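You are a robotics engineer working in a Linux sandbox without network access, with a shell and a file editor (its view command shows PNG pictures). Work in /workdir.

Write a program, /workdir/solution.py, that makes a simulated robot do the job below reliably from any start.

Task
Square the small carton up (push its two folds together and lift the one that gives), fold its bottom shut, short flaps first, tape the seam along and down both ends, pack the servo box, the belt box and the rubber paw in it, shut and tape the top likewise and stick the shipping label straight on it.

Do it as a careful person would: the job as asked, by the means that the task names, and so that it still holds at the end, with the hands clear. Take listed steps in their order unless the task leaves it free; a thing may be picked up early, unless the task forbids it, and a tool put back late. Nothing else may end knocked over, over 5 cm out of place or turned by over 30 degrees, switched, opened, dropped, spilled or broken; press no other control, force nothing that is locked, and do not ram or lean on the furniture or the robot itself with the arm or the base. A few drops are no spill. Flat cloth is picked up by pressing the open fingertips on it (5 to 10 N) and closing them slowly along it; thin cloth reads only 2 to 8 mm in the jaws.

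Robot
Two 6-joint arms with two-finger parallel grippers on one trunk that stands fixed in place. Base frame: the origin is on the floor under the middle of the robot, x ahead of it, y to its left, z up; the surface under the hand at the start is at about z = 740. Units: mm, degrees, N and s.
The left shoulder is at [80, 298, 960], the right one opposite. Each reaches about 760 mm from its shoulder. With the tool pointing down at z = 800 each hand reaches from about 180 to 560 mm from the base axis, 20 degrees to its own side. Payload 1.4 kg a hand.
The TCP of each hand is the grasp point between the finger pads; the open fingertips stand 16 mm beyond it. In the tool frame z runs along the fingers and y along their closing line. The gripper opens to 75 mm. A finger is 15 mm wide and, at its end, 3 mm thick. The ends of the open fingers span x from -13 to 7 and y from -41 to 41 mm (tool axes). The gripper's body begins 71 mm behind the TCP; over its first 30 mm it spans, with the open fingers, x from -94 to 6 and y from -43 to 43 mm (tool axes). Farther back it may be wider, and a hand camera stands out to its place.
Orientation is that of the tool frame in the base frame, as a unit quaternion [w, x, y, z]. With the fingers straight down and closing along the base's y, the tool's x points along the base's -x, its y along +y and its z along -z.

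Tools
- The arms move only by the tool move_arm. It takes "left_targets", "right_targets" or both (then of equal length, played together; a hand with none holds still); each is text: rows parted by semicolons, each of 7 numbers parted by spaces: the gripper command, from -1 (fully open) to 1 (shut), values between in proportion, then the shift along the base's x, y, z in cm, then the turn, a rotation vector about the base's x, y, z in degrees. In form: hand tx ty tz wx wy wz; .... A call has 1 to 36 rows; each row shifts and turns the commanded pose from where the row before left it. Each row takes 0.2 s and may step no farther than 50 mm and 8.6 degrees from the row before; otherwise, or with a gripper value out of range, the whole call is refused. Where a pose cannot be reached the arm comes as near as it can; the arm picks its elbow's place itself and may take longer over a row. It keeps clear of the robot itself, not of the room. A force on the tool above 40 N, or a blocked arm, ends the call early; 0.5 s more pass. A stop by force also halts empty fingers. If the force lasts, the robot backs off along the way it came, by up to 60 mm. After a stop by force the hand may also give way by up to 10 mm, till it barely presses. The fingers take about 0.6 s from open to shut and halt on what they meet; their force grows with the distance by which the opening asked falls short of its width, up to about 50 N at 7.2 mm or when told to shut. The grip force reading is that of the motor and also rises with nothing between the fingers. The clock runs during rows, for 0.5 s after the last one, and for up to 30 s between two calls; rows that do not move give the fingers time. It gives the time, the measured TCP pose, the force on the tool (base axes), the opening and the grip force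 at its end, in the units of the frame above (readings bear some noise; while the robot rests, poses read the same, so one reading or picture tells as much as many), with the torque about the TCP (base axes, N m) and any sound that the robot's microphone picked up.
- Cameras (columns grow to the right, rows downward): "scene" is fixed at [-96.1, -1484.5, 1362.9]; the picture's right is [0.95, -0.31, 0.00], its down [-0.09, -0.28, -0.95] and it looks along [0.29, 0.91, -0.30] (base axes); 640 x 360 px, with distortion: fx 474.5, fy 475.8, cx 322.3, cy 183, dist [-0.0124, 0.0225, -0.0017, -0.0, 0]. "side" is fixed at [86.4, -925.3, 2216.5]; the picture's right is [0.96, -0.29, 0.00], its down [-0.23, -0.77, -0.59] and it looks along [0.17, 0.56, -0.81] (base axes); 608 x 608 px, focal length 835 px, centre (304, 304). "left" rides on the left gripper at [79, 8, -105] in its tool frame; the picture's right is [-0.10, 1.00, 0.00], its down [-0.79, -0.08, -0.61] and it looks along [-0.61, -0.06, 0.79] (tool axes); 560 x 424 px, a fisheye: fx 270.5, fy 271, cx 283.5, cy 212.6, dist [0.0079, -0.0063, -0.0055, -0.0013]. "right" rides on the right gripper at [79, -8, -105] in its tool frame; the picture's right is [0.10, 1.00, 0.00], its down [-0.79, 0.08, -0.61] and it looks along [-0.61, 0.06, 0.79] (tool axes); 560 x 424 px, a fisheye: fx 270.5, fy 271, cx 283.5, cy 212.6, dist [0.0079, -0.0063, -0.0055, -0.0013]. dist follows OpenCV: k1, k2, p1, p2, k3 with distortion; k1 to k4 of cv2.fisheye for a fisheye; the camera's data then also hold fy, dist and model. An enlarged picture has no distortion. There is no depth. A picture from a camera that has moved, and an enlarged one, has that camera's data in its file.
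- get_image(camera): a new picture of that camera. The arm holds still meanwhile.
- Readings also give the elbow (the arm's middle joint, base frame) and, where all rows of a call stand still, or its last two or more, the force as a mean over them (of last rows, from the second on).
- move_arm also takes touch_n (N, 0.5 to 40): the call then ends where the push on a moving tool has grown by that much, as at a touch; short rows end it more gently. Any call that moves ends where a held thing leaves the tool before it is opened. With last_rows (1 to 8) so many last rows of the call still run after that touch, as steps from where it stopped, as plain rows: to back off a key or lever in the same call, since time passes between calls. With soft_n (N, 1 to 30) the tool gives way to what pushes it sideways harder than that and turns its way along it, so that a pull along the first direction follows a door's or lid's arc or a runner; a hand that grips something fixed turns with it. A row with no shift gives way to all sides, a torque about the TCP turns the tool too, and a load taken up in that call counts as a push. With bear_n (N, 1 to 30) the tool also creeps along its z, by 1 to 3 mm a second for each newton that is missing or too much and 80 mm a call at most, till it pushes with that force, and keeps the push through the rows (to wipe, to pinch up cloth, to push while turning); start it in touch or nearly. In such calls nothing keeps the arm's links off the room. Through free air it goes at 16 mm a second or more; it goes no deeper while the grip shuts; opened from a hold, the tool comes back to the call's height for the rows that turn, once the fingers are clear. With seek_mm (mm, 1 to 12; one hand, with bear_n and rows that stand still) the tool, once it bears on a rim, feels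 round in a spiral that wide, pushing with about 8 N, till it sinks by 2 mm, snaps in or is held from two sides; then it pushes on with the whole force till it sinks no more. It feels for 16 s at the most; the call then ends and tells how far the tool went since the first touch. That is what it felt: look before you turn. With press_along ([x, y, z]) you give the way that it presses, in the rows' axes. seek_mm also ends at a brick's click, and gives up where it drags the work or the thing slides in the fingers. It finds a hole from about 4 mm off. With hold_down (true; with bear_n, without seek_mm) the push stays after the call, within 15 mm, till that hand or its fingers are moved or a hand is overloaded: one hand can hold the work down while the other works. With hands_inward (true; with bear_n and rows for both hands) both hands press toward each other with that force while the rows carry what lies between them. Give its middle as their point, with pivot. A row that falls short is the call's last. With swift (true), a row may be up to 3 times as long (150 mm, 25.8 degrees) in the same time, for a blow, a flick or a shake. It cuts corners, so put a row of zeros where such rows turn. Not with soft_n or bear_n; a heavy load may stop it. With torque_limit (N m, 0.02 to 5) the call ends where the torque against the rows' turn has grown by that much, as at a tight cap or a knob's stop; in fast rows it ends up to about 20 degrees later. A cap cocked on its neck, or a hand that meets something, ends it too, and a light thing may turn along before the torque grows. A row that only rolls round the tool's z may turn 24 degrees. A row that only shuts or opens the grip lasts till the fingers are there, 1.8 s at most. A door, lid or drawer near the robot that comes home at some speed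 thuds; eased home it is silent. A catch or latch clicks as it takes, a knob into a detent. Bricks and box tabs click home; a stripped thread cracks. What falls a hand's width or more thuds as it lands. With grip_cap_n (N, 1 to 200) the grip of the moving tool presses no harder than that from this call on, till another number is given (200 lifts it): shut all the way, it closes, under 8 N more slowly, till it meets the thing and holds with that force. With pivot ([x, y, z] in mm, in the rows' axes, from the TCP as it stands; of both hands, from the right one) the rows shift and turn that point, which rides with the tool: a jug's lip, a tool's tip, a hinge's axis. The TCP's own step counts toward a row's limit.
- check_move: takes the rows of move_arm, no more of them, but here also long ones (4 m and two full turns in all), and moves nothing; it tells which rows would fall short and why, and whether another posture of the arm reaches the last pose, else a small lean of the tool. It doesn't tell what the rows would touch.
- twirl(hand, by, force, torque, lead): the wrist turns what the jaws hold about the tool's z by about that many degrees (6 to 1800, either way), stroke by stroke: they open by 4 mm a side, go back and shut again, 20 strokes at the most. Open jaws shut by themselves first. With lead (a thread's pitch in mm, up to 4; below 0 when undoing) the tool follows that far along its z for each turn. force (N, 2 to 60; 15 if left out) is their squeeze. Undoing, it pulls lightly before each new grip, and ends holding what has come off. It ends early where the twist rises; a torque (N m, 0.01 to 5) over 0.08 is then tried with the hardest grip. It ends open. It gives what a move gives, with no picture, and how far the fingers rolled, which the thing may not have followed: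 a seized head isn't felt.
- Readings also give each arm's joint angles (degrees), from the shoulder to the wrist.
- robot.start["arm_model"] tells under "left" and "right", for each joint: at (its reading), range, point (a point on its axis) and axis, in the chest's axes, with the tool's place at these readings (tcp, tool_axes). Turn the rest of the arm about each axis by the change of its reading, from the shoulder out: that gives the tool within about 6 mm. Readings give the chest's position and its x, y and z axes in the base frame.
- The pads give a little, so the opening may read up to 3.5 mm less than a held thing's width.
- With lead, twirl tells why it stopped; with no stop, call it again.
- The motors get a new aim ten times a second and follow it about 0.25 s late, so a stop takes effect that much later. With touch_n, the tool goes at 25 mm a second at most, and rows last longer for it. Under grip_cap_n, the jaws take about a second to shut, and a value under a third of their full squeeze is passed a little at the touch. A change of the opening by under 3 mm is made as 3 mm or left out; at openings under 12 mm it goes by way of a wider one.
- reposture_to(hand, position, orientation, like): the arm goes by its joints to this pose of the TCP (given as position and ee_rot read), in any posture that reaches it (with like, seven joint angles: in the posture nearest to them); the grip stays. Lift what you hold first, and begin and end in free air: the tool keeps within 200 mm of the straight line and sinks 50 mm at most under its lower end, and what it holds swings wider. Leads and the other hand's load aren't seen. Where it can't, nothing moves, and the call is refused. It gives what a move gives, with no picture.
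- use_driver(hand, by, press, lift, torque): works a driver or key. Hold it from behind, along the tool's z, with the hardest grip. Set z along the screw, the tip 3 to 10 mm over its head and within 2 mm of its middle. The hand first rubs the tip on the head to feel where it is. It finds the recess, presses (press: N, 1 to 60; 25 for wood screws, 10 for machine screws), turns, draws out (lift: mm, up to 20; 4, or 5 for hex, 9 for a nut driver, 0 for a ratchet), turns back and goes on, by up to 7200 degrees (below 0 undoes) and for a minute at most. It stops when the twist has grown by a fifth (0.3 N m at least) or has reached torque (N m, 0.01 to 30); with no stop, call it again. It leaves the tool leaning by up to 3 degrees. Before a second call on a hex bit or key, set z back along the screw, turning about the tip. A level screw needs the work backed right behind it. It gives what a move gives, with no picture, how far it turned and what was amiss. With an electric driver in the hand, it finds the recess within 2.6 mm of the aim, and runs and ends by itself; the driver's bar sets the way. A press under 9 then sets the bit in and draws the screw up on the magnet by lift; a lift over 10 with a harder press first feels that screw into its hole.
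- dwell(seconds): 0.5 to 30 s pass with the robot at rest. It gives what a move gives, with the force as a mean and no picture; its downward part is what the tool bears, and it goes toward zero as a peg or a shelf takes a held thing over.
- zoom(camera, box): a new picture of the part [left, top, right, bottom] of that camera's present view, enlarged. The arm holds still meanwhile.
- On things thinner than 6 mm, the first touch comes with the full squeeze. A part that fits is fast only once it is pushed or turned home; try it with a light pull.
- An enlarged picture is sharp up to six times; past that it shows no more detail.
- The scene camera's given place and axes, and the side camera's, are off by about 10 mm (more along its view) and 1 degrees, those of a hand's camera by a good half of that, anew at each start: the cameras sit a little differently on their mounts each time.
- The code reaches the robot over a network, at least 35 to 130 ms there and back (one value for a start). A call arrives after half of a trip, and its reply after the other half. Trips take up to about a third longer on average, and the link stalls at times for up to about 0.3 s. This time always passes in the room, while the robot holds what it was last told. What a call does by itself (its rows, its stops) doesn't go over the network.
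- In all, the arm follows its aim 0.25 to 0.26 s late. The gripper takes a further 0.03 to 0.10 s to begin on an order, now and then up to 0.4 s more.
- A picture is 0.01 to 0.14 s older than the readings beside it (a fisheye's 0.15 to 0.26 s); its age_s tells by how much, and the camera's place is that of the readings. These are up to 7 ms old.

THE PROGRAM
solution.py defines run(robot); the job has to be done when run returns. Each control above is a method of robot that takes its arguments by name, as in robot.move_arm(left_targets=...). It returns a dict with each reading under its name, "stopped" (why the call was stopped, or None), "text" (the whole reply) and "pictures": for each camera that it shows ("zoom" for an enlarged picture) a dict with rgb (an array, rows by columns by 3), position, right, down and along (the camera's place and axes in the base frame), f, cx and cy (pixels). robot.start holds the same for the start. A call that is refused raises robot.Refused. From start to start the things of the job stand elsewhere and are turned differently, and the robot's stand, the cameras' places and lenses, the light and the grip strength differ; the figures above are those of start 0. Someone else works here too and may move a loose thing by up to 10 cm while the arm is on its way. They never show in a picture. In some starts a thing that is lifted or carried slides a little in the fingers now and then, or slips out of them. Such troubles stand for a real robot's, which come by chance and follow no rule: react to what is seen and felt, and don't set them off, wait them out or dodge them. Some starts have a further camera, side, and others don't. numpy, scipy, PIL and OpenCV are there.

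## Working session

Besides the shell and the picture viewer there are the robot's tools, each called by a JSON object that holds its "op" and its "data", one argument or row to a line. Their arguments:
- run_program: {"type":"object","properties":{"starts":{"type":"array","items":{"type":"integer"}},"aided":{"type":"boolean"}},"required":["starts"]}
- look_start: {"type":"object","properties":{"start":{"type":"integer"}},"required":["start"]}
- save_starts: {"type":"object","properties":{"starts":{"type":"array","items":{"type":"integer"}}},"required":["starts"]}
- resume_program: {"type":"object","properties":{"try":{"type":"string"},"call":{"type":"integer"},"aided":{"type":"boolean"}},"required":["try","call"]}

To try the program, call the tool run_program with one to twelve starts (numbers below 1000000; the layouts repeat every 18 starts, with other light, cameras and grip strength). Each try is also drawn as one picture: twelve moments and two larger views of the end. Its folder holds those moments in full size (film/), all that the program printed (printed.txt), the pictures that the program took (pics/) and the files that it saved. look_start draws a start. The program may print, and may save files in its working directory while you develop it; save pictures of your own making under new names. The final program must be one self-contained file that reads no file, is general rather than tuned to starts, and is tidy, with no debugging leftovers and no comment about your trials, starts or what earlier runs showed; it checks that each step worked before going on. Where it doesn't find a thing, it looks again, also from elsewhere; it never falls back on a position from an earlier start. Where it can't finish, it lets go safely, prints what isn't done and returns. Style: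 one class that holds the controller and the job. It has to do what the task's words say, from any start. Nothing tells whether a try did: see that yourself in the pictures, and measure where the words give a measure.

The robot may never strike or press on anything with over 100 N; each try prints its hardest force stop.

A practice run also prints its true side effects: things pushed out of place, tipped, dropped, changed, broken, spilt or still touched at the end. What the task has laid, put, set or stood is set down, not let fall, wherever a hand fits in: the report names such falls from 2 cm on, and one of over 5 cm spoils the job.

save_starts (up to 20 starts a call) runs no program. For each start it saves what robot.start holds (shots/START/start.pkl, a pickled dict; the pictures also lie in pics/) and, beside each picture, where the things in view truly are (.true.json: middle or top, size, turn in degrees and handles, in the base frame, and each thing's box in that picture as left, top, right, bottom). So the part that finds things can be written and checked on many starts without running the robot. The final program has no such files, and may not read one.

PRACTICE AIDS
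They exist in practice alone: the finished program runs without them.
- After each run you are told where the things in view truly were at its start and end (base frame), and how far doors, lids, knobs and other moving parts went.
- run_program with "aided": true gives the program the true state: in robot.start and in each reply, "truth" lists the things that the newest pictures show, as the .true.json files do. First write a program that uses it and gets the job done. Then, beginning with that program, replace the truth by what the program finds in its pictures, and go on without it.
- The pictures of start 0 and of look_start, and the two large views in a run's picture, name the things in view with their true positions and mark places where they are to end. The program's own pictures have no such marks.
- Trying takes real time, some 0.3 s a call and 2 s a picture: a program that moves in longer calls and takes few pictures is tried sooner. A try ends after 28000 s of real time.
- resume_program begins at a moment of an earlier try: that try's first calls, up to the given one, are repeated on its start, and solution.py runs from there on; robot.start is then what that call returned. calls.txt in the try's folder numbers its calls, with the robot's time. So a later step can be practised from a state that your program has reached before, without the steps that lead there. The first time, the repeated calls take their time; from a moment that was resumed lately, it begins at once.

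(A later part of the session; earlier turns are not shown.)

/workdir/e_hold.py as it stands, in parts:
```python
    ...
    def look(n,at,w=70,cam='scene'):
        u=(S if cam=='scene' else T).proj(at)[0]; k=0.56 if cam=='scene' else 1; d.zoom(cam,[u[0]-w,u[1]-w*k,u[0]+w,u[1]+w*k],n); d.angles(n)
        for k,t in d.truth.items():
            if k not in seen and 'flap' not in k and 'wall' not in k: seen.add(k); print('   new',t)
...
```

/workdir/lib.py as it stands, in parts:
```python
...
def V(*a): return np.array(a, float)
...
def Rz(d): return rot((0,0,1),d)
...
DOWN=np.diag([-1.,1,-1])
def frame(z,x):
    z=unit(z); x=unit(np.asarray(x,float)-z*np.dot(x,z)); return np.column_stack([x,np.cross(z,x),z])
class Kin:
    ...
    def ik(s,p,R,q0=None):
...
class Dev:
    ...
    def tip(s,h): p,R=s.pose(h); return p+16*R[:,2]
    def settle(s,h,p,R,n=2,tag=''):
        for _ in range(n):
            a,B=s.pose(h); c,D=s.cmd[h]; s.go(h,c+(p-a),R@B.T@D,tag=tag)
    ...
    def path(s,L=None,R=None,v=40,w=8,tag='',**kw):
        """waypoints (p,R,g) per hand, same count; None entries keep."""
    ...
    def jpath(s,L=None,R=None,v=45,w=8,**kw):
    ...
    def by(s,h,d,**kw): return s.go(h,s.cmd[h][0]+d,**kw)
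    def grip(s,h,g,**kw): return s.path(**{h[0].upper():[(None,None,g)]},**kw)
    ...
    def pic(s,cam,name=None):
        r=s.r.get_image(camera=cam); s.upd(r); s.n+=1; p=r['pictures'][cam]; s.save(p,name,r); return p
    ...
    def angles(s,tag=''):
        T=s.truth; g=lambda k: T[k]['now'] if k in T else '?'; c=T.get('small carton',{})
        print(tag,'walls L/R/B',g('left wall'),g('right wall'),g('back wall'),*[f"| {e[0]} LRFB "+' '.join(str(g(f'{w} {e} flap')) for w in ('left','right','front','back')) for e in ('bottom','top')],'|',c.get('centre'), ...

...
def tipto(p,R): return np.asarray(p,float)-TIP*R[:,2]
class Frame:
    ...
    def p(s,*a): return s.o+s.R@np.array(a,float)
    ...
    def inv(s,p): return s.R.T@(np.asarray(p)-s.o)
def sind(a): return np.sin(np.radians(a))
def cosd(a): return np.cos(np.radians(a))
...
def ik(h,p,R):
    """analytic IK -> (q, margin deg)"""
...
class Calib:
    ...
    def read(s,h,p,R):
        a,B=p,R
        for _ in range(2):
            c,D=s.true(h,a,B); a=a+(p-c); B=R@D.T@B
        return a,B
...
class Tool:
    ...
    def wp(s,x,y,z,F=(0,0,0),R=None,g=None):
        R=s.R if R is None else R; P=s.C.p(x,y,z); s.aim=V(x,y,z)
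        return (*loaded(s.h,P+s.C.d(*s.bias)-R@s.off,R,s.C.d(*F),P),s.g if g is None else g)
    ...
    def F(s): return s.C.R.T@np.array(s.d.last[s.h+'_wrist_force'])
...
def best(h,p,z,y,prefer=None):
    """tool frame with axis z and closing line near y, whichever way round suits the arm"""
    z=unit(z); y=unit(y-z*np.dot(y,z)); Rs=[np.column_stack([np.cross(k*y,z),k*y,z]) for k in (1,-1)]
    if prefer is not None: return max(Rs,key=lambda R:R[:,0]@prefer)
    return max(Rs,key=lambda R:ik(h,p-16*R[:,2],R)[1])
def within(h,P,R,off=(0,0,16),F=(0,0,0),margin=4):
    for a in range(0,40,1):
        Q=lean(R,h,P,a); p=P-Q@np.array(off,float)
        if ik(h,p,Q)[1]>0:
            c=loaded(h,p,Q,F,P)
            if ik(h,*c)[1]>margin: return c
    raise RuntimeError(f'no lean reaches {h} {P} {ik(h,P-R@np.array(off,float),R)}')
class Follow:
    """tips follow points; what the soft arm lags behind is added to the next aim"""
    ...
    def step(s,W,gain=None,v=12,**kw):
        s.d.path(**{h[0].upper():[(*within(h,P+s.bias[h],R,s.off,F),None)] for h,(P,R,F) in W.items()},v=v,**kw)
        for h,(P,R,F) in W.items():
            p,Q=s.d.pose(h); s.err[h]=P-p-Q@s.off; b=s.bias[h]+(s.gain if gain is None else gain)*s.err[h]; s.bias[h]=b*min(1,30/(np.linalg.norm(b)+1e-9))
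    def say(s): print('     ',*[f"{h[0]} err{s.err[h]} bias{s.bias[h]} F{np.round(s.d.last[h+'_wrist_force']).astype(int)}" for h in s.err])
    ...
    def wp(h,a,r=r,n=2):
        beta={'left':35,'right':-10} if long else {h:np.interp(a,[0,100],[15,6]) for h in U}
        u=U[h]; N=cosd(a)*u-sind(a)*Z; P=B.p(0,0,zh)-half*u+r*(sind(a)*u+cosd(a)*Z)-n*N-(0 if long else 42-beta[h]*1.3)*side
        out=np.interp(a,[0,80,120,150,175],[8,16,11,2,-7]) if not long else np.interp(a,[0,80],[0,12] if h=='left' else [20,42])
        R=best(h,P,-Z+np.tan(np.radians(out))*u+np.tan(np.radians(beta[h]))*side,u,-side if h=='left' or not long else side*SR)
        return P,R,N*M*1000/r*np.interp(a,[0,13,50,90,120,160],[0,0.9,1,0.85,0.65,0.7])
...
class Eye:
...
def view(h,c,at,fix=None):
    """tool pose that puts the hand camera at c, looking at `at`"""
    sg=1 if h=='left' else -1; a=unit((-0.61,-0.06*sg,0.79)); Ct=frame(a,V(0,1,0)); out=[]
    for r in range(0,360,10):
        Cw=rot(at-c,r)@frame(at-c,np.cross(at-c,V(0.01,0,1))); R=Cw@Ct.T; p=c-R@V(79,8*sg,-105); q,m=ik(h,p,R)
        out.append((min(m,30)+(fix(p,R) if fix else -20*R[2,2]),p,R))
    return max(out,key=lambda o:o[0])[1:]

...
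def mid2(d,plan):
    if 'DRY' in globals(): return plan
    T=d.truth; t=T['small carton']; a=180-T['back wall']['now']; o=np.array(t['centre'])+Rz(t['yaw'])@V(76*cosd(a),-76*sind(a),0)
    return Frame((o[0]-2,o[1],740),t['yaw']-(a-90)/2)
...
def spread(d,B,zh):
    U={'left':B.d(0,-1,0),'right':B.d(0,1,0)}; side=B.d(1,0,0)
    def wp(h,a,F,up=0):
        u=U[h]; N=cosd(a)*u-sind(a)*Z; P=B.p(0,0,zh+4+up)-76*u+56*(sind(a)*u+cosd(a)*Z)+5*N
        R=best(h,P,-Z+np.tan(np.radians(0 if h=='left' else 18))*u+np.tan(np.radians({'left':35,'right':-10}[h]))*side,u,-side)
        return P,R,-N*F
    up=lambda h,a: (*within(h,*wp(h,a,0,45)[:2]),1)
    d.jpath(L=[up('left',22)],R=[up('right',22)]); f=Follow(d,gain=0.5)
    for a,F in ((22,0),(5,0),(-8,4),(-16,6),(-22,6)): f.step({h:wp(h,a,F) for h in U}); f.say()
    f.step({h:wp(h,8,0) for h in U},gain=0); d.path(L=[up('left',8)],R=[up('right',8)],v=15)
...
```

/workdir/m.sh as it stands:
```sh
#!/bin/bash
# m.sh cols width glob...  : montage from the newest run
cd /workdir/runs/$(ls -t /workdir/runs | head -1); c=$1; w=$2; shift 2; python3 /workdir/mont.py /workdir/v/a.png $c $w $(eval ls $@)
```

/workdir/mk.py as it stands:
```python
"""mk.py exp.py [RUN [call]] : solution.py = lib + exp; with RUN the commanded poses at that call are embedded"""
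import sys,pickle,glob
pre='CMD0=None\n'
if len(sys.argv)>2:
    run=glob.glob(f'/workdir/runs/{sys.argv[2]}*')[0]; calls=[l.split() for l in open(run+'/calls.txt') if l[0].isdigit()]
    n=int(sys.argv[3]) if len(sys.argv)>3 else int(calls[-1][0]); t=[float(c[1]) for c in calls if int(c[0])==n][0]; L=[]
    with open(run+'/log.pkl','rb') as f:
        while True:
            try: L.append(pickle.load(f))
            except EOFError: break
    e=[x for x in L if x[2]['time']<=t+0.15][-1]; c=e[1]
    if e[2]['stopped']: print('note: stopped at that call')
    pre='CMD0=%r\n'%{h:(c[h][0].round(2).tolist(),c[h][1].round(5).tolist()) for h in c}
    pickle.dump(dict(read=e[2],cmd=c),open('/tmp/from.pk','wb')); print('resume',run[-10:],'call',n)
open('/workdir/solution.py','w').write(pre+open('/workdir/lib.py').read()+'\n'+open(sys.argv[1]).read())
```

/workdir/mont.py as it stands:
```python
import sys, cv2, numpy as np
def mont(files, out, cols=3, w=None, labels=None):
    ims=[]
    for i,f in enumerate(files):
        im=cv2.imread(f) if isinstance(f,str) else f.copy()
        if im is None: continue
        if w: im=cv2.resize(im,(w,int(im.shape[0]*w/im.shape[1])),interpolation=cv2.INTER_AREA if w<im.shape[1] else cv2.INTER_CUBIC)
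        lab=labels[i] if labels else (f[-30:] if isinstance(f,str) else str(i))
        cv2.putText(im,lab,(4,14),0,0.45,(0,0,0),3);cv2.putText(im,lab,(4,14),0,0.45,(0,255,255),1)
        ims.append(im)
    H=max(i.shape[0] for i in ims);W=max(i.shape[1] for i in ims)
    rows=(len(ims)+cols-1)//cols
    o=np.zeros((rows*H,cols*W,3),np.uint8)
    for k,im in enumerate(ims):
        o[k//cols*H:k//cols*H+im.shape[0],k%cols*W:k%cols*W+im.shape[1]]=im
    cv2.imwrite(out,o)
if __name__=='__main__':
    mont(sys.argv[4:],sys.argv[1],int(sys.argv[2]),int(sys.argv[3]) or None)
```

{"op": "resume_program", "data": {
  "try": "053_start0",
  "call": 316,
  "aided": true
}}

```text
start 0: the program ran to its end; ended at 666 s after 114 calls; force stops 0; side effects: none; picture: runs/054_start0/film.png
truly, at the start (base frame, mm): small carton middle [419.0, -71.0, 742.0], turned -84.0 degrees; servo box middle [389.0, 236.0, 764.0], turned 114.0 degrees; small carton inside top [377.0, -75.0, 818.0], turned -84.0 degrees; belt box middle [294.0, 255.0, 761.0], turned 109.0 degrees; rubber paw middle [350.0, 333.0, 764.0], turned -69.0 degrees; shipping label middle [541.0, 209.0, 815.0], turned -98.0 degrees; order board middle [335.0, 271.0, 744.0], turned 111.0 degrees; small carton left bottom flap middle [334.0, -45.0, 748.0], turned to 0.0 degrees (shut 90.0, open 0.0); small carton front bottom flap middle [333.0, -80.0, 742.0], turned to 0.0 degrees (shut 90.0, open 0.0); small carton left wall middle [416.0, -36.0, 748.0], turned to 2.0 degrees (shut 90.0, open 0.0); small carton back bottom flap middle [348.0, -229.0, 751.0], turned to 0.0 degrees (shut 90.0, open 0.0); label feeder middle [567.0, 205.0, 777.0], turned -98.0 degrees; small carton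 right bottom flap middle [356.0, -264.0, 744.0], turned to -0.0 degrees (shut 90.0, open 0.0); small carton back wall middle [434.0, -221.0, 751.0], turned to 178.0 degrees (shut 90.0, open 0.0); small carton left top flap middle [498.0, -28.0, 748.0], turned to 0.0 degrees (shut 90.0, open 0.0); small carton front top flap middle [505.0, -63.0, 742.0], turned to 0.0 degrees (shut 90.0, open 0.0)
truly, at the end (base frame, mm): small carton middle [456.0, -11.0, 790.0], turned -41.0 degrees; belt box middle [443.0, -41.0, 759.0], turned -38.0 degrees; shipping label middle [541.0, 209.0, 815.0], turned -98.0 degrees; small carton front top flap middle [431.0, -39.0, 838.0], turned to 90.4 degrees (shut 90.0, open 0.0); red tape gun middle [394.0, -491.0, 769.0], turned 17.0 degrees; small carton left top flap middle [354.0, -20.0, 832.0], turned to 93.9 degrees (shut 90.0, open 0.0); small carton left wall middle [324.0, 4.0, 790.0], turned to 87.4 degrees (shut 90.0, open 0.0); small carton back top flap middle [385.0, -101.0, 838.0], turned to 90.4 degrees (shut 90.0, open 0.0); small carton right top flap middle [463.0, -120.0, 829.0], turned to 98.4 degrees (shut 90.0, open 0.0); small carton left bottom flap middle [354.0, -20.0, 745.0], turned to 89.7 degrees (shut 90.0, open 0.0); label feeder middle [567.0, 205.0, 777.0], turned -98.0 degrees; small carton back wall middle [360.0, -130.0, 790.0], turned to 92.6 degrees (shut 90.0, open 0.0); small carton right wall middle [492.0, -144.0, 790.0], turned to 87.4 degrees (shut 90.0, open 0.0); small carton back bottom flap middle [385.0, -101.0, 742.0], turned to 90.0 degrees (shut 90.0, open 0.0); small carton right bottom flap middle [462.0, -120.0, 745.0], turned to 89.7 degrees (shut 90.0, open 0.0); order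 board middle [335.0, 271.0, 744.0], turned 111.0 degrees
truly, parts that move: small carton left bottom flap turns from 90 (shut) to 0 (open) degrees: 0 at the start, 0 to 90 on the way, 89.7 at the end; small carton front bottom flap turns from 90 (shut) to 0 (open) degrees: 0 at the start, 0 to 90.2 on the way, 90 at the end; small carton left wall turns from 90 (shut) to 0 (open) degrees: 2 at the start, 2 to 87.4 on the way, 87.4 at the end; small carton back bottom flap turns from 90 (shut) to 0 (open) degrees: 0 at the start, 0 to 90.3 on the way, 90 at the end; small carton right bottom flap turns from 90 (shut) to 0 (open) degrees: -0 at the start, -0 to 95.1 on the way, 89.7 at the end; small carton back wall turns from 90 (shut) to 0 (open) degrees: 178 at the start, 92.6 to 178 on the way, 92.6 at the end; small carton left top flap turns from 90 (shut) to 0 (open) degrees: 0 at the start, -1.4 to 163.2 on the way, 93.9 at the end; small carton front top flap turns from 90 (shut) to 0 (open) degrees: 0 at the start, -14.7 to 90.4 on the way, 90.4 at the end
s172 walls L/R/B 87.4 87.4 92.6 | b LRFB 89.8 89.8 90.1 90.0 | t LRFB 162.7 170.0 -2.5 -6.6 | [456.0, -11.0, 790.0] -42.0 90 call 29
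      l err[ 3.1  5.4 -0.3] bias[ 0.8 -2.  -7.6] F[ 0  0 -1] r err[4.9 1.1 1.7] bias[-1.1  1.7 -0.8] F[ 0  3 -1]
sx walls L/R/B 87.4 87.4 92.6 | b LRFB 89.8 89.8 90.1 90.0 | t LRFB 94.0 98.5 -2.5 -6.6 | [456.0, -11.0, 790.0] -42.0 90 call 37
lx walls L/R/B 87.4 87.4 92.6 | b LRFB 89.7 89.7 90.0 90.0 | t LRFB 93.9 98.5 46.4 46.2 | [455.0, -11.0, 790.0] -41.0 90 call 52
grip t=555.7 | r p[ 356.4 -521.5  758.4] e[-3.1 -4.8  7. ] er[-0.1 -0.1  0.1] F[-0.2 -0.7  0.7] w21.8
t0 walls L/R/B 87.4 87.4 92.6 | b LRFB 89.7 89.7 90.0 90.0 | t LRFB 93.9 98.4 90.4 90.5 | [456.0, -10.0, 790.0] -41.0 90 call 64
   new {'name': 'red tape gun', 'centre': [392.0, -491.0, 900.0], 'size': [307.0, 125.0, 58.0], 'yaw': 17.0, 'tilt': 1, 'foot_top_z': [869.0, 932.0], 'handles': [[308.0, -535.0, 901.0]]}
  145 72 -5 F0 [142  -3  80] 
  135 72 -5 F0 [142   2  81] 
  130 72 -5 F0 [129   3  75] 
  120 72 -5 F3 [121   0  66] 
  120 72 -5 F5 [119  -1  68] rip
  118 85 -5 F6 [118   2  85] rip
  118 94 -5 F6 [118   2  95] 
  118 97 -5 F2 [120   1  98] 
  114 114 -5 F0 [116   1 108] 
  96 114 -5 F0 [ 84   1 112] 
  94 109 -5 F9 [ 85   2 108] rip
  75 109 -5 F9 [ 72   0 109] 
t1 walls L/R/B 87.4 87.4 92.6 | b LRFB 89.7 89.7 90.0 90.0 | t LRFB 93.9 98.4 90.4 90.6 | [456.0, -10.0, 790.0] -41.0 90 call 80
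  50 109 8 F9 [ 46   2 109] rip, rip
  22 109 20 F9 [ 20   5 109] rip
  -8 109 32 F9 [-10   5 109] rip
  -40 109 42 F9 [-42   4 110] rip
  -70 109 50 F9 [-67   0 110] rip
  -90 109 52 F9 [-89  -1 109] rip
  -100 109 52 F9 [-97  -1 109] 
  -104 113 52 F0 [-105    0  113] 
  -130 113 52 F0 [-142    6  110] 
  -132 87 52 F0 [-138    1   85] 
  -128 85 52 F0 [-133   -2   81] 
  -122 84 52 F3 [-129    1   75] rip
  -122 69 52 F4 [-129    1   67] 
  -122 49 52 F4 [-130    1   47] rip, snap, rip
t3 walls L/R/B 87.4 87.4 92.6 | b LRFB 89.7 89.7 90.0 90.0 | t LRFB 93.9 98.4 90.4 90.4 | [456.0, -10.0, 790.0] -41.0 90 call 100
   new {'name': 'label feeder', 'centre': [567.0, 205.0, 777.0], 'size': [120.0, 118.0, 75.0], 'yaw': -98.0, 'tilt': 0, 'foot_top_z': [740.0, 815.0]}
  -122 49 47 F3 [-129    2   52] 
  -122 49 42 F3 [-129    2   53] 
  -122 49 37 F3 [-129    3   53] snap
  -150 57 37 F0 [-148   -4   58] 
  -160 147 37 F0 [-157   -4  141] 
t6 walls L/R/B 87.4 87.4 92.6 | b LRFB 89.7 89.7 90.0 90.0 | t LRFB 93.9 98.4 90.4 90.4 | [456.0, -11.0, 790.0] -41.0 90 call 114
```

View /workdir/runs/054_start0/film.png

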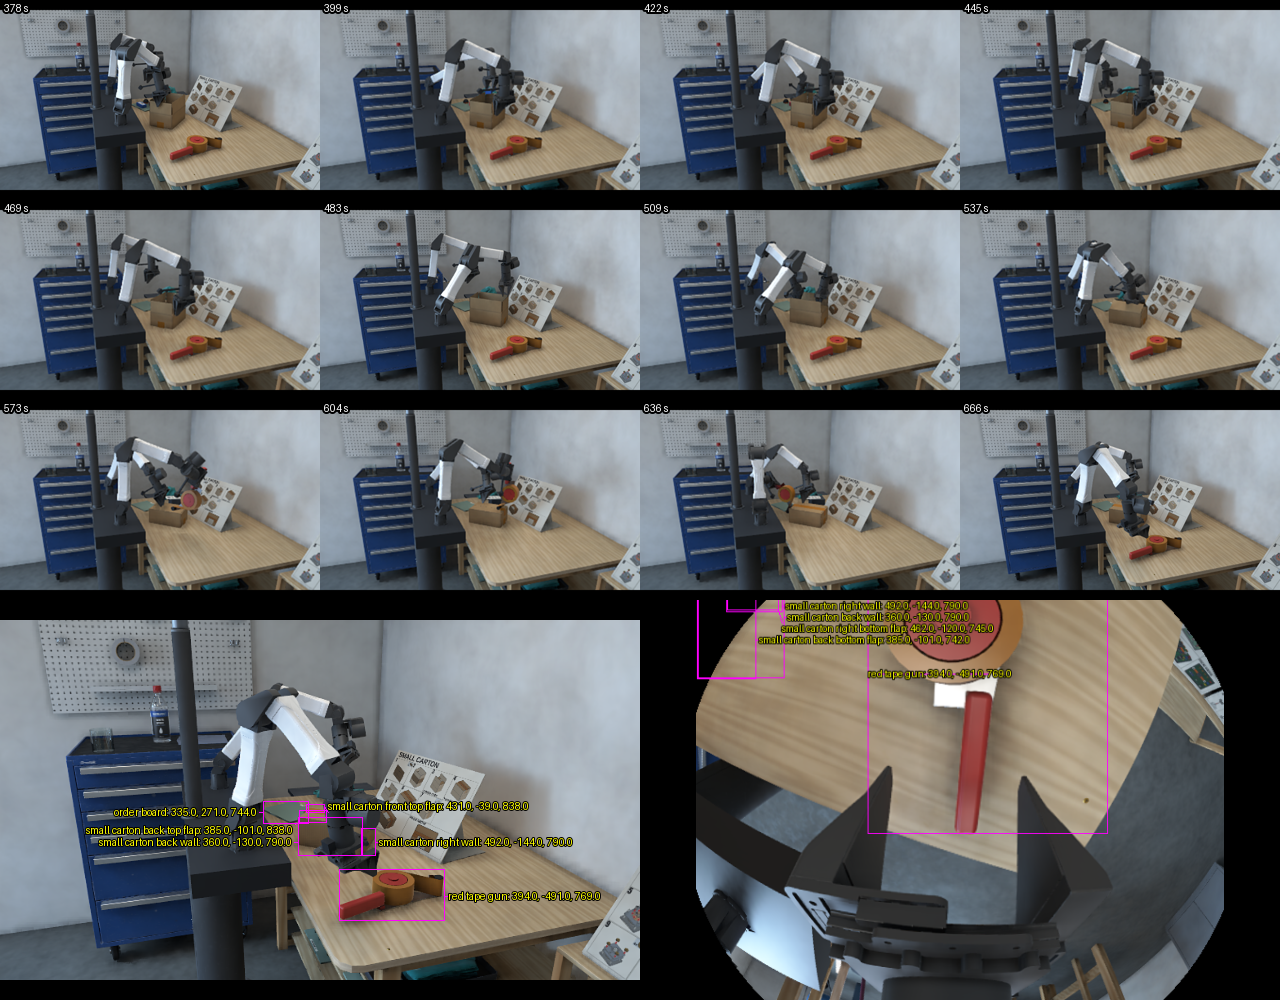

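```bash
cd /workdir; head -16 runs/054_start0/printed.txt | cut -c1-150
```

```text
      l err[ -1.1   3.2 -15.9] bias[-0.5  1.6 -8. ] F[0 0 2] r err[ 1.1  3.7 -8.5] bias[ 0.6  1.8 -4.2] F[0 0 1]
      l err[-0.2  2.2 -7.6] bias[ -0.6   2.7 -11.7] F[0 0 1] r err[-1.1 -1.9  1.6] bias[ 0.   0.9 -3.5] F[2 2 0]
      l err[-4.1 -1.5 -4.4] bias[ -2.7   2.  -14. ] F[-2 -3  1] r err[4.8 0.4 3.6] bias[ 2.4  1.1 -1.7] F[4 4 0]
      l err[-3.8 -0.2 -2.9] bias[ -4.5   1.9 -15.4] F[-5 -2  3] r err[5.5 0.8 4.4] bias[5.2 1.5 0.6] F[5 5 1]
      l err[-0.8  3.2 -3.1] bias[ -4.9   3.5 -17. ] F[-2 -5  5] r err[4.9 0.3 4.3] bias[7.7 1.7 2.7] F[5 6 0]
sp walls L/R/B 87.4 87.4 92.6 | b LRFB 89.9 89.9 90.2 90.1 | t LRFB -1.4 1.0 -2.5 -6.6 | [462.0, -6.0, 790.0] -42.0 90 call 11
s150 walls L/R/B 87.4 87.4 92.6 | b LRFB 89.8 89.8 90.1 90.1 | t LRFB 141.7 152.0 -2.5 -6.6 | [457.0, -7.0, 790.0] -40.0 90 call 25
      l err[ 3.7  5.2 -0.8] bias[-2.9 -7.9 -7.2] F[-1  2  3] r err[-1.7 -0.8  4.8] bias[-4.7  0.5 -3.4] F[2 3 2]
s162 walls L/R/B 87.4 87.4 92.6 | b LRFB 89.8 89.8 90.1 90.0 | t LRFB 152.9 161.9 -2.5 -6.6 | [457.0, -10.0, 790.0] -41.0 90 call 27
      l err[ 4.4  6.4 -0.5] bias[-0.7 -4.7 -7.4] F[-1  1  0] r err[2.1 1.2 3.4] bias[-3.6  1.1 -1.7] F[2 3 0]
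s172 walls L/R/B 87.4 87.4 92.6 | b LRFB 89.8 89.8 90.1 90.0 | t LRFB 162.7 170.0 -2.5 -6.6 | [456.0, -11.0, 790.0] -42.0 90 call 29
      l err[ 3.1  5.4 -0.3] bias[ 0.8 -2.  -7.6] F[ 0  0 -1] r err[4.9 1.1 1.7] bias[-1.1  1.7 -0.8] F[ 0  3 -1]
sx walls L/R/B 87.4 87.4 92.6 | b LRFB 89.8 89.8 90.1 90.0 | t LRFB 94.0 98.5 -2.5 -6.6 | [456.0, -11.0, 790.0] -42.0 90 call 37
lx walls L/R/B 87.4 87.4 92.6 | b LRFB 89.7 89.7 90.0 90.0 | t LRFB 93.9 98.5 46.4 46.2 | [455.0, -11.0, 790.0] -41.0 90 call 52
grip t=555.7 | r p[ 356.4 -521.5  758.4] e[-3.1 -4.8  7. ] er[-0.1 -0.1  0.1] F[-0.2 -0.7  0.7] w21.8
t0 walls L/R/B 87.4 87.4 92.6 | b LRFB 89.7 89.7 90.0 90.0 | t LRFB 93.9 98.4 90.4 90.5 | [456.0, -10.0, 790.0] -41.0 90 call 64
```

```bash
cd /workdir; python3 - <<'E'
s=open('lib.py').read()
s=s.replace("((22,0),(5,0),(-8,4),(-16,6),(-22,6)): f.step({h:wp(h,a,F) for h in U}); f.say()","((22,0),(5,0),(-10,5),(-20,7),(-28,7)): f.step({h:wp(h,a,F) for h in U})")
open('lib.py','w').write(s)
E
cat > e.py <<'E'
def run(robot):
    d=Dev(robot); look=Eye(d); B=mid2(d,Frame((407,-68,740),-41))
    d.jpath(R=[(*view('right',V(470,-230,1000),V(700,-200,800)),1)],L=[(*view('left',V(300,60,930),B.p(-113,0,70)),-1)]); d.pic('right','a0'); d.pic('left','a1')
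    t=d.truth['shipping label']; F=Frame((t['centre'][0]-2,t['centre'][1],740),t['yaw']+90)
    def hand(F,x,y,z,th): R=F.R@frame(V(cosd(th),0,-sind(th)),V(0,1,0)); return tipto(F.p(x,y,z),R),R
    d.jpath(L=[(*hand(F,-110,0,170,25),0.2),hand(F,-85,0,75,12)]); d.settle('left',*hand(F,-85,0,75,12),2); d.pic('left','a2')
    d.by('left',F.d(42,0,0),v=10); d.settle('left',*hand(F,-43,0,75,12),1); d.pic('left','a3'); look('a4',F.p(-30,0,75),35,say=False)
    d.grip('left',1,tag='grip'); d.pic('left','a5'); say=lambda: print(d.truth['shipping label'],d.last.get('heard'))
    d.by('left',F.d(-10,0,15),v=5,tag='up'); look('a6',F.p(-30,0,75),35,say=False); say()
    d.by('left',F.d(-40,0,30),v=8,tag='up'); look('a7',F.p(-30,0,95),45,say=False); say()
    d.by('left',F.d(-40,0,50),v=15,tag='up'); look('a8',F.p(-60,0,135),45,say=False); say(); d.pic('left','a9')
    d.jpath(L=[hand(B,-50,0,200,20)],R=[(*view('right',B.p(80,-200,200),B.p(0,0,150)),1)],v=25); look('b0',B.p(0,0,170),60,say=False); say(); d.pic('left','b1'); d.pic('right','b2')
E
python3 mk.py e.py 054 && python3 dry.py 0 054_start0/t6.pkl -g
```

```text
resume 054_start0 call 430
DRY FAIL AssertionError(('left', array([439.3, 223. , 818.3]), array([  24.8,   55.5,  155.8, -108.8,  106.4,  -86.4]), np.float64(-20.84411882625058)))
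   523 d.jpath(L=[(*hand(F,-110,0,170,25),0.2),hand(F,-85,0,75,12)]); d.settle('left',*hand(F,-85,0,75,12),2); d.pic('left','a2')
   126 q,m=ik(h,wp[0],wp[1]); assert m>-0.5,(h,wp[0],q,m)
call: armgap lowL lowR marginL marginR beam
0: 155 45 120 26 12 65
```

```bash
cd /workdir; cat > t.py <<'E'
CMD0=None
exec(open('/workdir/geo.py').read())
Ls={0:(541,209,-98),16:(507,308,-87),10:(532,199,-113),13:(559,215,-64),7:(657,262,-120),8:(642,326,-92),17:(601,333,-114),11:(560,187,-85)}
def hand(F,x,y,z,th,az,sg): R=F.R@Rz(az)@frame(V(cosd(th),0,-sind(th)),V(0,sg,0)); return tipto(F.p(x,y,z),R),R
for s,(x,y,a) in Ls.items():
    F=Frame((x,y,740),a+90); o=[]
    for az in (-75,-60,-45,-30,0,30,45,60,75):
        r=[]
        for sg in (1,-1):
            r.append(next((th for th in range(0,60,2) if min(ik('left',*hand(F,-43-b*cosd(az),-b*sind(az),75,th,az,sg))[1] for b in (0,30))>4),99))
        o.append(f'{az}:{r[0]}/{r[1]}')
    print(s,*o)
B=Frame((410,-66,740),-41)
for az in (-60,-45,-30,0,30,45,60): print(az,[next((th for th in range(0,60,2) if ik('left',*hand(B,-45,0,104,th,az,sg))[1]>4),99) for sg in (1,-1)])
E
python3 t.py
```

```text
0 -75:99/16 -60:99/6 -45:12/4 -30:20/12 0:22/22 30:8/16 45:2/99 60:6/99 75:28/99
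16 -75:99/14 -60:99/6 -45:99/6 -30:22/14 0:26/26 30:10/20 45:4/99 60:6/99 75:20/99
10 -75:99/48 -60:99/14 -45:99/6 -30:12/4 0:24/20 30:16/22 45:8/16 60:2/99 75:6/99
13 -75:12/6 -60:20/12 -45:20/18 -30:18/20 0:4/12 30:10/99 45:58/99 60:99/99 75:99/99
7 -75:99/99 -60:99/99 -45:99/99 -30:0/0 0:8/2 30:10/12 45:6/12 60:0/8 75:0/2
8 -75:99/99 -60:99/6 -45:2/0 -30:8/2 0:14/12 30:6/12 45:0/6 60:0/2 75:99/99
17 -75:99/99 -60:99/99 -45:99/99 -30:2/4 0:14/6 30:16/18 45:12/18 60:6/14 75:0/6
11 -75:4/0 -60:10/4 -45:18/10 -30:20/18 0:14/20 30:2/6 45:6/99 60:40/99 75:99/99
-60 [4, 0]
-45 [10, 4]
-30 [14, 8]
0 [14, 16]
30 [4, 12]
45 [0, 6]
60 [6, 99]
```

```bash
cd /workdir; sed -i 's/75,12)/75,30)/g; s/170,25)/170,35)/; s/200,20)/200,30)/' e.py; python3 mk.py e.py 054 && python3 dry.py 0 054_start0/t6.pkl -g
```

```text
resume 054_start0 call 430
dry ok, t=19
call: armgap lowL lowR marginL marginR beam
0: 155 45 120 26 12 65 | 1: 160 60 164 19 37 65 | 2: 381 64 164 19 37 65 | 3: 381 64 164 19 37 65 | 4: 368 64 164 20 37 65 | 5: 368 65 164 28 37 65 | 6: 369 78 164 28 37 65 | 7: 367 82 164 26 37 65 | 8: 368 97 164 17 37 65 | 9: 376 132 164 14 37 65 | 10: 87 174 155 15 38 65
```

{"op": "resume_program", "data": {
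  "try": "054_start0",
  "call": 430,
  "aided": true
}}

```text
start 0: the program ran to its end; ended at 688 s after 26 calls; force stops 0; side effects: parcel label is still touched; picture: runs/055_start0/film.png
truly, at the start (base frame, mm): small carton middle [419.0, -71.0, 742.0], turned -84.0 degrees; servo box middle [389.0, 236.0, 764.0], turned 114.0 degrees; small carton inside top [377.0, -75.0, 818.0], turned -84.0 degrees; belt box middle [294.0, 255.0, 761.0], turned 109.0 degrees; rubber paw middle [350.0, 333.0, 764.0], turned -69.0 degrees; shipping label middle [541.0, 209.0, 815.0], turned -98.0 degrees; order board middle [335.0, 271.0, 744.0], turned 111.0 degrees; small carton left bottom flap middle [334.0, -45.0, 748.0], turned to 0.0 degrees (shut 90.0, open 0.0); small carton front bottom flap middle [333.0, -80.0, 742.0], turned to 0.0 degrees (shut 90.0, open 0.0); small carton left wall middle [416.0, -36.0, 748.0], turned to 2.0 degrees (shut 90.0, open 0.0); small carton back bottom flap middle [348.0, -229.0, 751.0], turned to 0.0 degrees (shut 90.0, open 0.0); label feeder middle [567.0, 205.0, 777.0], turned -98.0 degrees; small carton right bottom flap middle [356.0, -264.0, 744.0], turned to -0.0 degrees (shut 90.0, open 0.0); small carton back wall middle [434.0, -221.0, 751.0], turned to 178.0 degrees (shut 90.0, open 0.0); small carton left top flap middle [498.0, -28.0, 748.0], turned to 0.0 degrees (shut 90.0, open 0.0); small carton front top flap middle [505.0, -63.0, 742.0], turned to 0.0 degrees (shut 90.0, open 0.0)
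truly, at the end (base frame, mm): small carton middle [499.0, 15.0, 790.0], turned -59.0 degrees; shipping label middle [399.0, -59.0, 919.0], turned -131.0 degrees; small carton back top flap middle [404.0, -50.0, 838.0], turned to 90.3 degrees (shut 90.0, open 0.0); small carton right top flap middle [472.0, -91.0, 829.0], turned to 98.3 degrees (shut 90.0, open 0.0); small carton left top flap middle [398.0, 37.0, 832.0], turned to 93.9 degrees (shut 90.0, open 0.0); small carton back wall middle [371.0, -69.0, 790.0], turned to 92.6 degrees (shut 90.0, open 0.0); small carton front top flap middle [466.0, -4.0, 838.0], turned to 90.4 degrees (shut 90.0, open 0.0); small carton right wall middle [493.0, -123.0, 790.0], turned to 87.4 degrees (shut 90.0, open 0.0); small carton left wall middle [377.0, 69.0, 790.0], turned to 87.4 degrees (shut 90.0, open 0.0); carton leaflet middle [704.0, -104.0, 873.0], turned -78.0 degrees; red tape gun middle [394.0, -491.0, 769.0], turned 17.0 degrees; label feeder middle [567.0, 205.0, 777.0], turned -98.0 degrees; order board middle [335.0, 271.0, 744.0], turned 111.0 degrees
truly, parts that move: small carton left bottom flap turns from 90 (shut) to 0 (open) degrees: 0 at the start, 0 to 89.9 on the way, 89.7 at the end; small carton front bottom flap turns from 90 (shut) to 0 (open) degrees: 0 at the start, 0 to 90.2 on the way, 90 at the end; small carton left wall turns from 90 (shut) to 0 (open) degrees: 2 at the start, 2 to 87.4 on the way, 87.4 at the end; small carton back bottom flap turns from 90 (shut) to 0 (open) degrees: 0 at the start, 0 to 90 on the way, 90 at the end; small carton right bottom flap turns from 90 (shut) to 0 (open) degrees: -0 at the start, -0 to 89.9 on the way, 89.7 at the end; small carton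 back wall turns from 90 (shut) to 0 (open) degrees: 178 at the start, 92.6 to 178 on the way, 92.6 at the end; small carton left top flap turns from 90 (shut) to 0 (open) degrees: 0 at the start, -1.4 to 163.2 on the way, 93.9 at the end; small carton front top flap turns from 90 (shut) to 0 (open) degrees: 0 at the start, -14.7 to 90.4 on the way, 90.4 at the end
   new {'name': 'small carton inside', 'top': [400.0, -69.0, 748.0], 'size': [208.0, 138.0], 'yaw': -40.0}
   new {'name': 'carton leaflet', 'centre': [704.0, -104.0, 873.0], 'size': [420.0, 193.0, 265.0], 'yaw': -78.0, 'tilt': 0, 'foot_top_z': [740.0, 1005.0]}
   new {'name': 'order board', 'centre': [335.0, 271.0, 744.0], 'size': [200.0, 160.0, 8.0], 'yaw': 111.0, 'tilt': 0, 'foot_top_z': [740.0, 748.0]}
   new {'name': 'teal t-shirt', 'centre': [589.0, 429.0, 772.0], 'corners': [[485.0, 431.0, 751.0], [639.0, 315.0, 752.0], [699.0, 410.0, 746.0], [516.0, 526.0, 744.0]], 'top_z': 848.0, 'own_corners': [[504.0, 415.0, 742.0], [581.0, 433.0, 741.0], [637.0, 331.0, 741.0], [532.0, 503.0, 741.0]], 'lies_open': 0.2, 'neck': [679.0, 402.0, 742.0]}
grip t=678.6 | l p[486.8 214.8 831. ] e[ 3.7 -5.9 19.5] er[-1.5 -1.8 -0.6] F[-3.   0.7  3.8] w0.4
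up t=680.2 | l p[477.2 217.7 836.4] e[ 4.  -4.3  9.8] er[-1.2 -0.8 -0.9] F[ 1.9  0.1 -3.8] w0.4
{'name': 'shipping label', 'centre': [538.0, 209.0, 826.0], 'size': [76.0, 114.0, 0.0], 'yaw': -99.0, 'tilt': 5, 'foot_top_z': [815.0, 837.0]} None
up t=682.4 | l p[435.3 223.8 862.5] e[ 1.7 -3.8  6. ] er[-0.9  0.1 -1.3] F[ 0.4  0.1 -2.4] w0.4
{'name': 'shipping label', 'centre': [493.0, 216.0, 839.0], 'size': [76.0, 114.0, 0.0], 'yaw': -100.0, 'tilt': 25, 'foot_top_z': [815.0, 863.0]} None
up t=684.1 | l p[396.  228.9 914.6] e[ 2.1 -4.3  8.1] er[-0.8 -0.1 -1.3] F[ 2.3 -0.5 -0.7] w0.4
{'name': 'shipping label', 'centre': [446.0, 222.0, 878.0], 'size': [76.0, 114.0, 0.0], 'yaw': -99.0, 'tilt': 43, 'foot_top_z': [841.0, 914.0]} None
{'name': 'shipping label', 'centre': [398.0, -59.0, 919.0], 'size': [76.0, 114.0, 0.0], 'yaw': -131.0, 'tilt': 44, 'foot_top_z': [882.0, 955.0]} None
```

```bash
cd /workdir; ./m.sh 4 400 '[ab]*.png'
```

```text
(no output)
```

View /workdir/v/a.png

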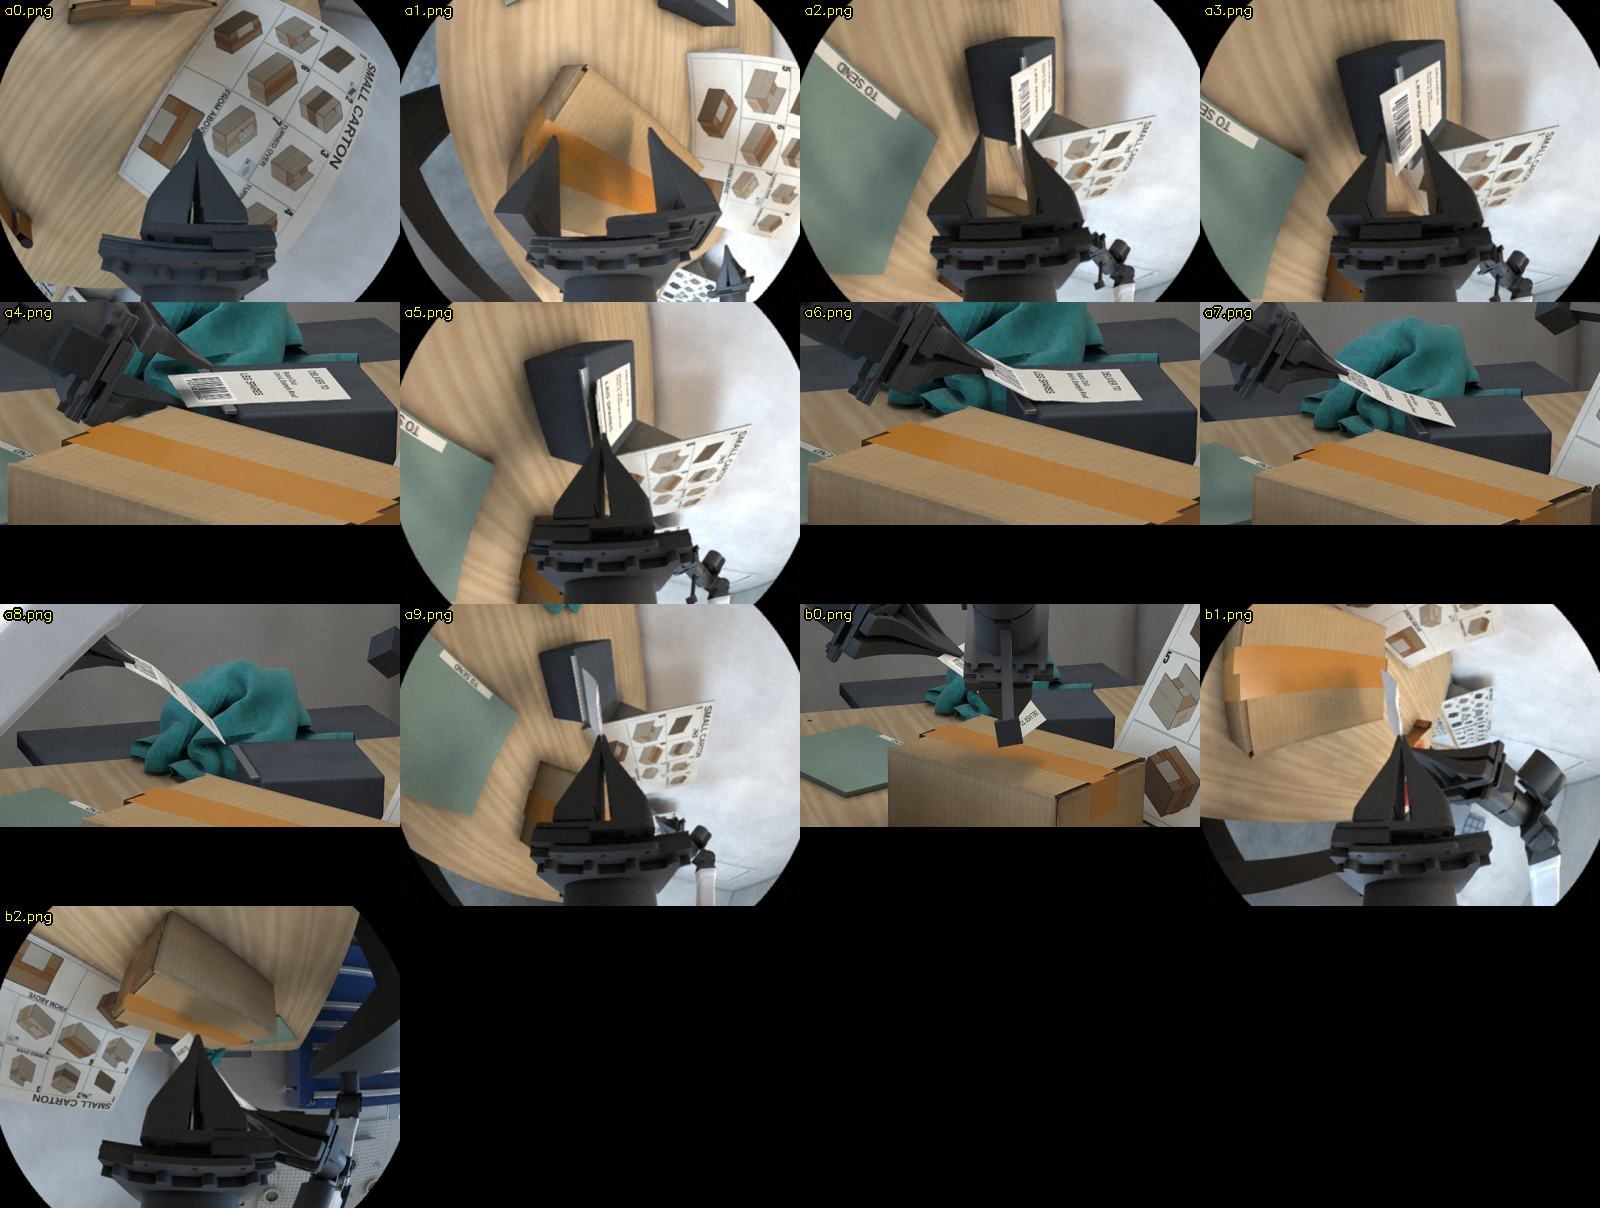

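```bash
cd /workdir; python3 - <<'E'
import cv2,numpy as np
a=cv2.imread('runs/055_start0/a0.png'); b=cv2.imread('runs/055_start0/a1.png')
A=cv2.resize(a[20:300,150:430],None,fx=2.6,fy=2.6,interpolation=cv2.INTER_CUBIC); A=cv2.convertScaleAbs(A,alpha=1.7)
B=cv2.resize(b[70:350,130:410],None,fx=2.6,fy=2.6,interpolation=cv2.INTER_CUBIC)
cv2.imwrite('v/a.png',np.hstack([A,B]))
E
ls runs/055_start0/film; grep -n . runs/055_start0/calls.txt | tail -28 | head -8
```

```text
00_483s.png
01_509s.png
02_509s.png
03_537s.png
04_573s.png
05_573s.png
06_604s.png
07_604s.png
08_636s.png
09_666s.png
10_666s.png
11_688s.png
429:429 665.5 s move_arm
430:430 665.7 s zoom
431:431 665.8 s get_image
432:432 666.0 s get_image
433:433 669.9 s move_arm
434:434 670.0 s get_image
435:435 670.1 s get_image
436:436 673.0 s move_arm
```

View /workdir/v/a.png

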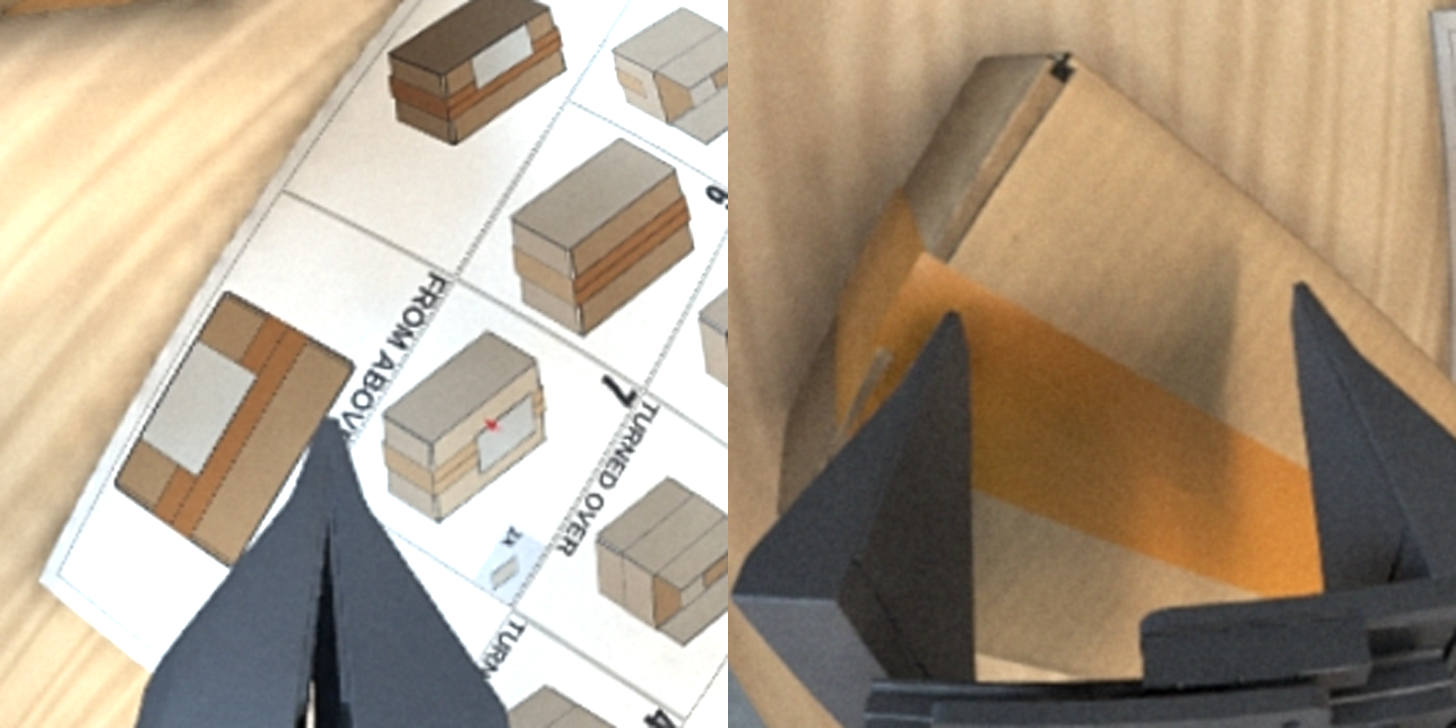

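```bash
cd /workdir; cp e.py e_label1.py; cat > e.py <<'E'
def run(robot):
    d=Dev(robot); look=Eye(d); B=mid2(d,Frame((435,-27,740),-58)); H=102; y=-34
    def hand(x,z,th=30): R=B.R@frame(V(cosd(th),0,-sind(th)),V(0,1,0)); return B.p(x,y,H+z),R,0*Z
    def lk(n):
        look(n,B.p(0,y,H+10),42,say=False); t=d.truth['shipping label']; print(n,B.inv(np.array(t['centre'])-V(2,0,0)),t['yaw'],t['tilt'],t['foot_top_z'],d.last.get('heard'),d.last['left_wrist_force'])
    RR=best('right',B.p(0,y,H),B.d(-0.45,0.15,-1),B.d(0,1,0),B.d(-1,0,0)); print(RR[:,0]@B.R,B.R[:2,0])
    d.path(R=[(V(450,-330,1000),d.cmd['right'][1])]); d.jpath(R=[(*within('right',B.p(90,y-20,H+70),RR),1)]); f=Follow(d,gain=0.7)
    for x,z in ((-17,95),(-17,80),(-17,70)): f.step({'left':hand(x,z)})
    lk('c0')
    for a in (36,28,18,10,4): f.step({'left':hand(57-99.5*cosd(a),99.5*sind(a),min(30,20+a/2))},v=8,gain=0.4); lk(f'c{40-a}')
    for x,z,N in ((15,25,0),(10,8,0),(10,0,6)): f.step({'right':(B.p(x,y,H+z),RR,-N*Z)},gain=0.4*(N==0))
    lk('d0'); d.grip('left',0.7); lk('d1'); d.by('left',B.d(-20,0,5),v=5); lk('d2'); d.by('left',B.d(-30,0,25),v=10); lk('d3'); d.by('left',B.d(-30,0,90))
    d.jpath(L=[(*view('left',V(300,130,1020),B.p(0,y,H)),-1)])
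    for P in ((-52,0),(52,0),(52,26),(-52,26),(-52,-26),(52,-26)):
        f.step({'right':(B.p(P[0],y+P[1],H),RR,-6*Z)},gain=0,v=15); print(B.inv(d.tip('right')),d.last.get('heard'))
    f.step({'right':(B.p(60,y-40,H+60),RR,0*Z)},gain=0); lk('e0'); d.pic('left','e1'); d.angles()
E
python3 mk.py e.py 055 && python3 dry.py 0 055_start0/b0.pkl -g
```

```text
resume 055_start0 call 456
dry ok, t=36
call: armgap lowL lowR marginL marginR beam
0: 121 182 170 39 12 65 | 1: 110 182 173 39 12 65 | 2: 104 182 173 22 18 65 | 3: 101 182 173 22 18 65 | 4: 100 178 173 22 18 65 | 5: 103 166 173 22 18 65 | 6: 111 154 173 22 18 65 | 7: 119 138 173 22 18 65 | 8: 130 124 173 22 18 65 | 9: 138 109 173 18 18 61 | 10: 54 109 129 18 20 61 | 11: 47 109 112 18 36 61 | 12: 50 109 81 18 38 61 | 13: 61 109 81 18 39 61 | 14: 65 110 81 16 39 61 | 15: 91 119 81 11 39 65 | 16: 82 168 81 11 39 65 | 17: 28 167 81 20 39 65 | 18: -3 173 80 33 30 65 | 19: -1 173 81 33 33 65 | 20: 66 173 80 33 31 65 | 21: 19 173 79 33 30 65 | 22: -17 173 80 33 30 65 | 23: -15 173 82 33 33 65 | 24: 48 173 94 33 26 65
```

```bash
cd /workdir; python3 - <<'E'
s=open('e.py').read()
s=s.replace("d.jpath(L=[(*view('left',V(300,130,1020),B.p(0,y,H)),-1)])","d.jpath(L=[(V(330,250,950),DOWN,-1)])")
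s=s.replace("lk('e0'); d.pic('left','e1')","lk('e0'); d.jpath(R=[(*view('right',B.p(30,-100,H+150),B.p(0,y,H)),-1)]); d.pic('right','e1')")
open('e.py','w').write(s)
E
python3 mk.py e.py 055 && python3 dry.py 0 055_start0/b0.pkl
```

```text
resume 055_start0 call 456
dry ok, t=42
```

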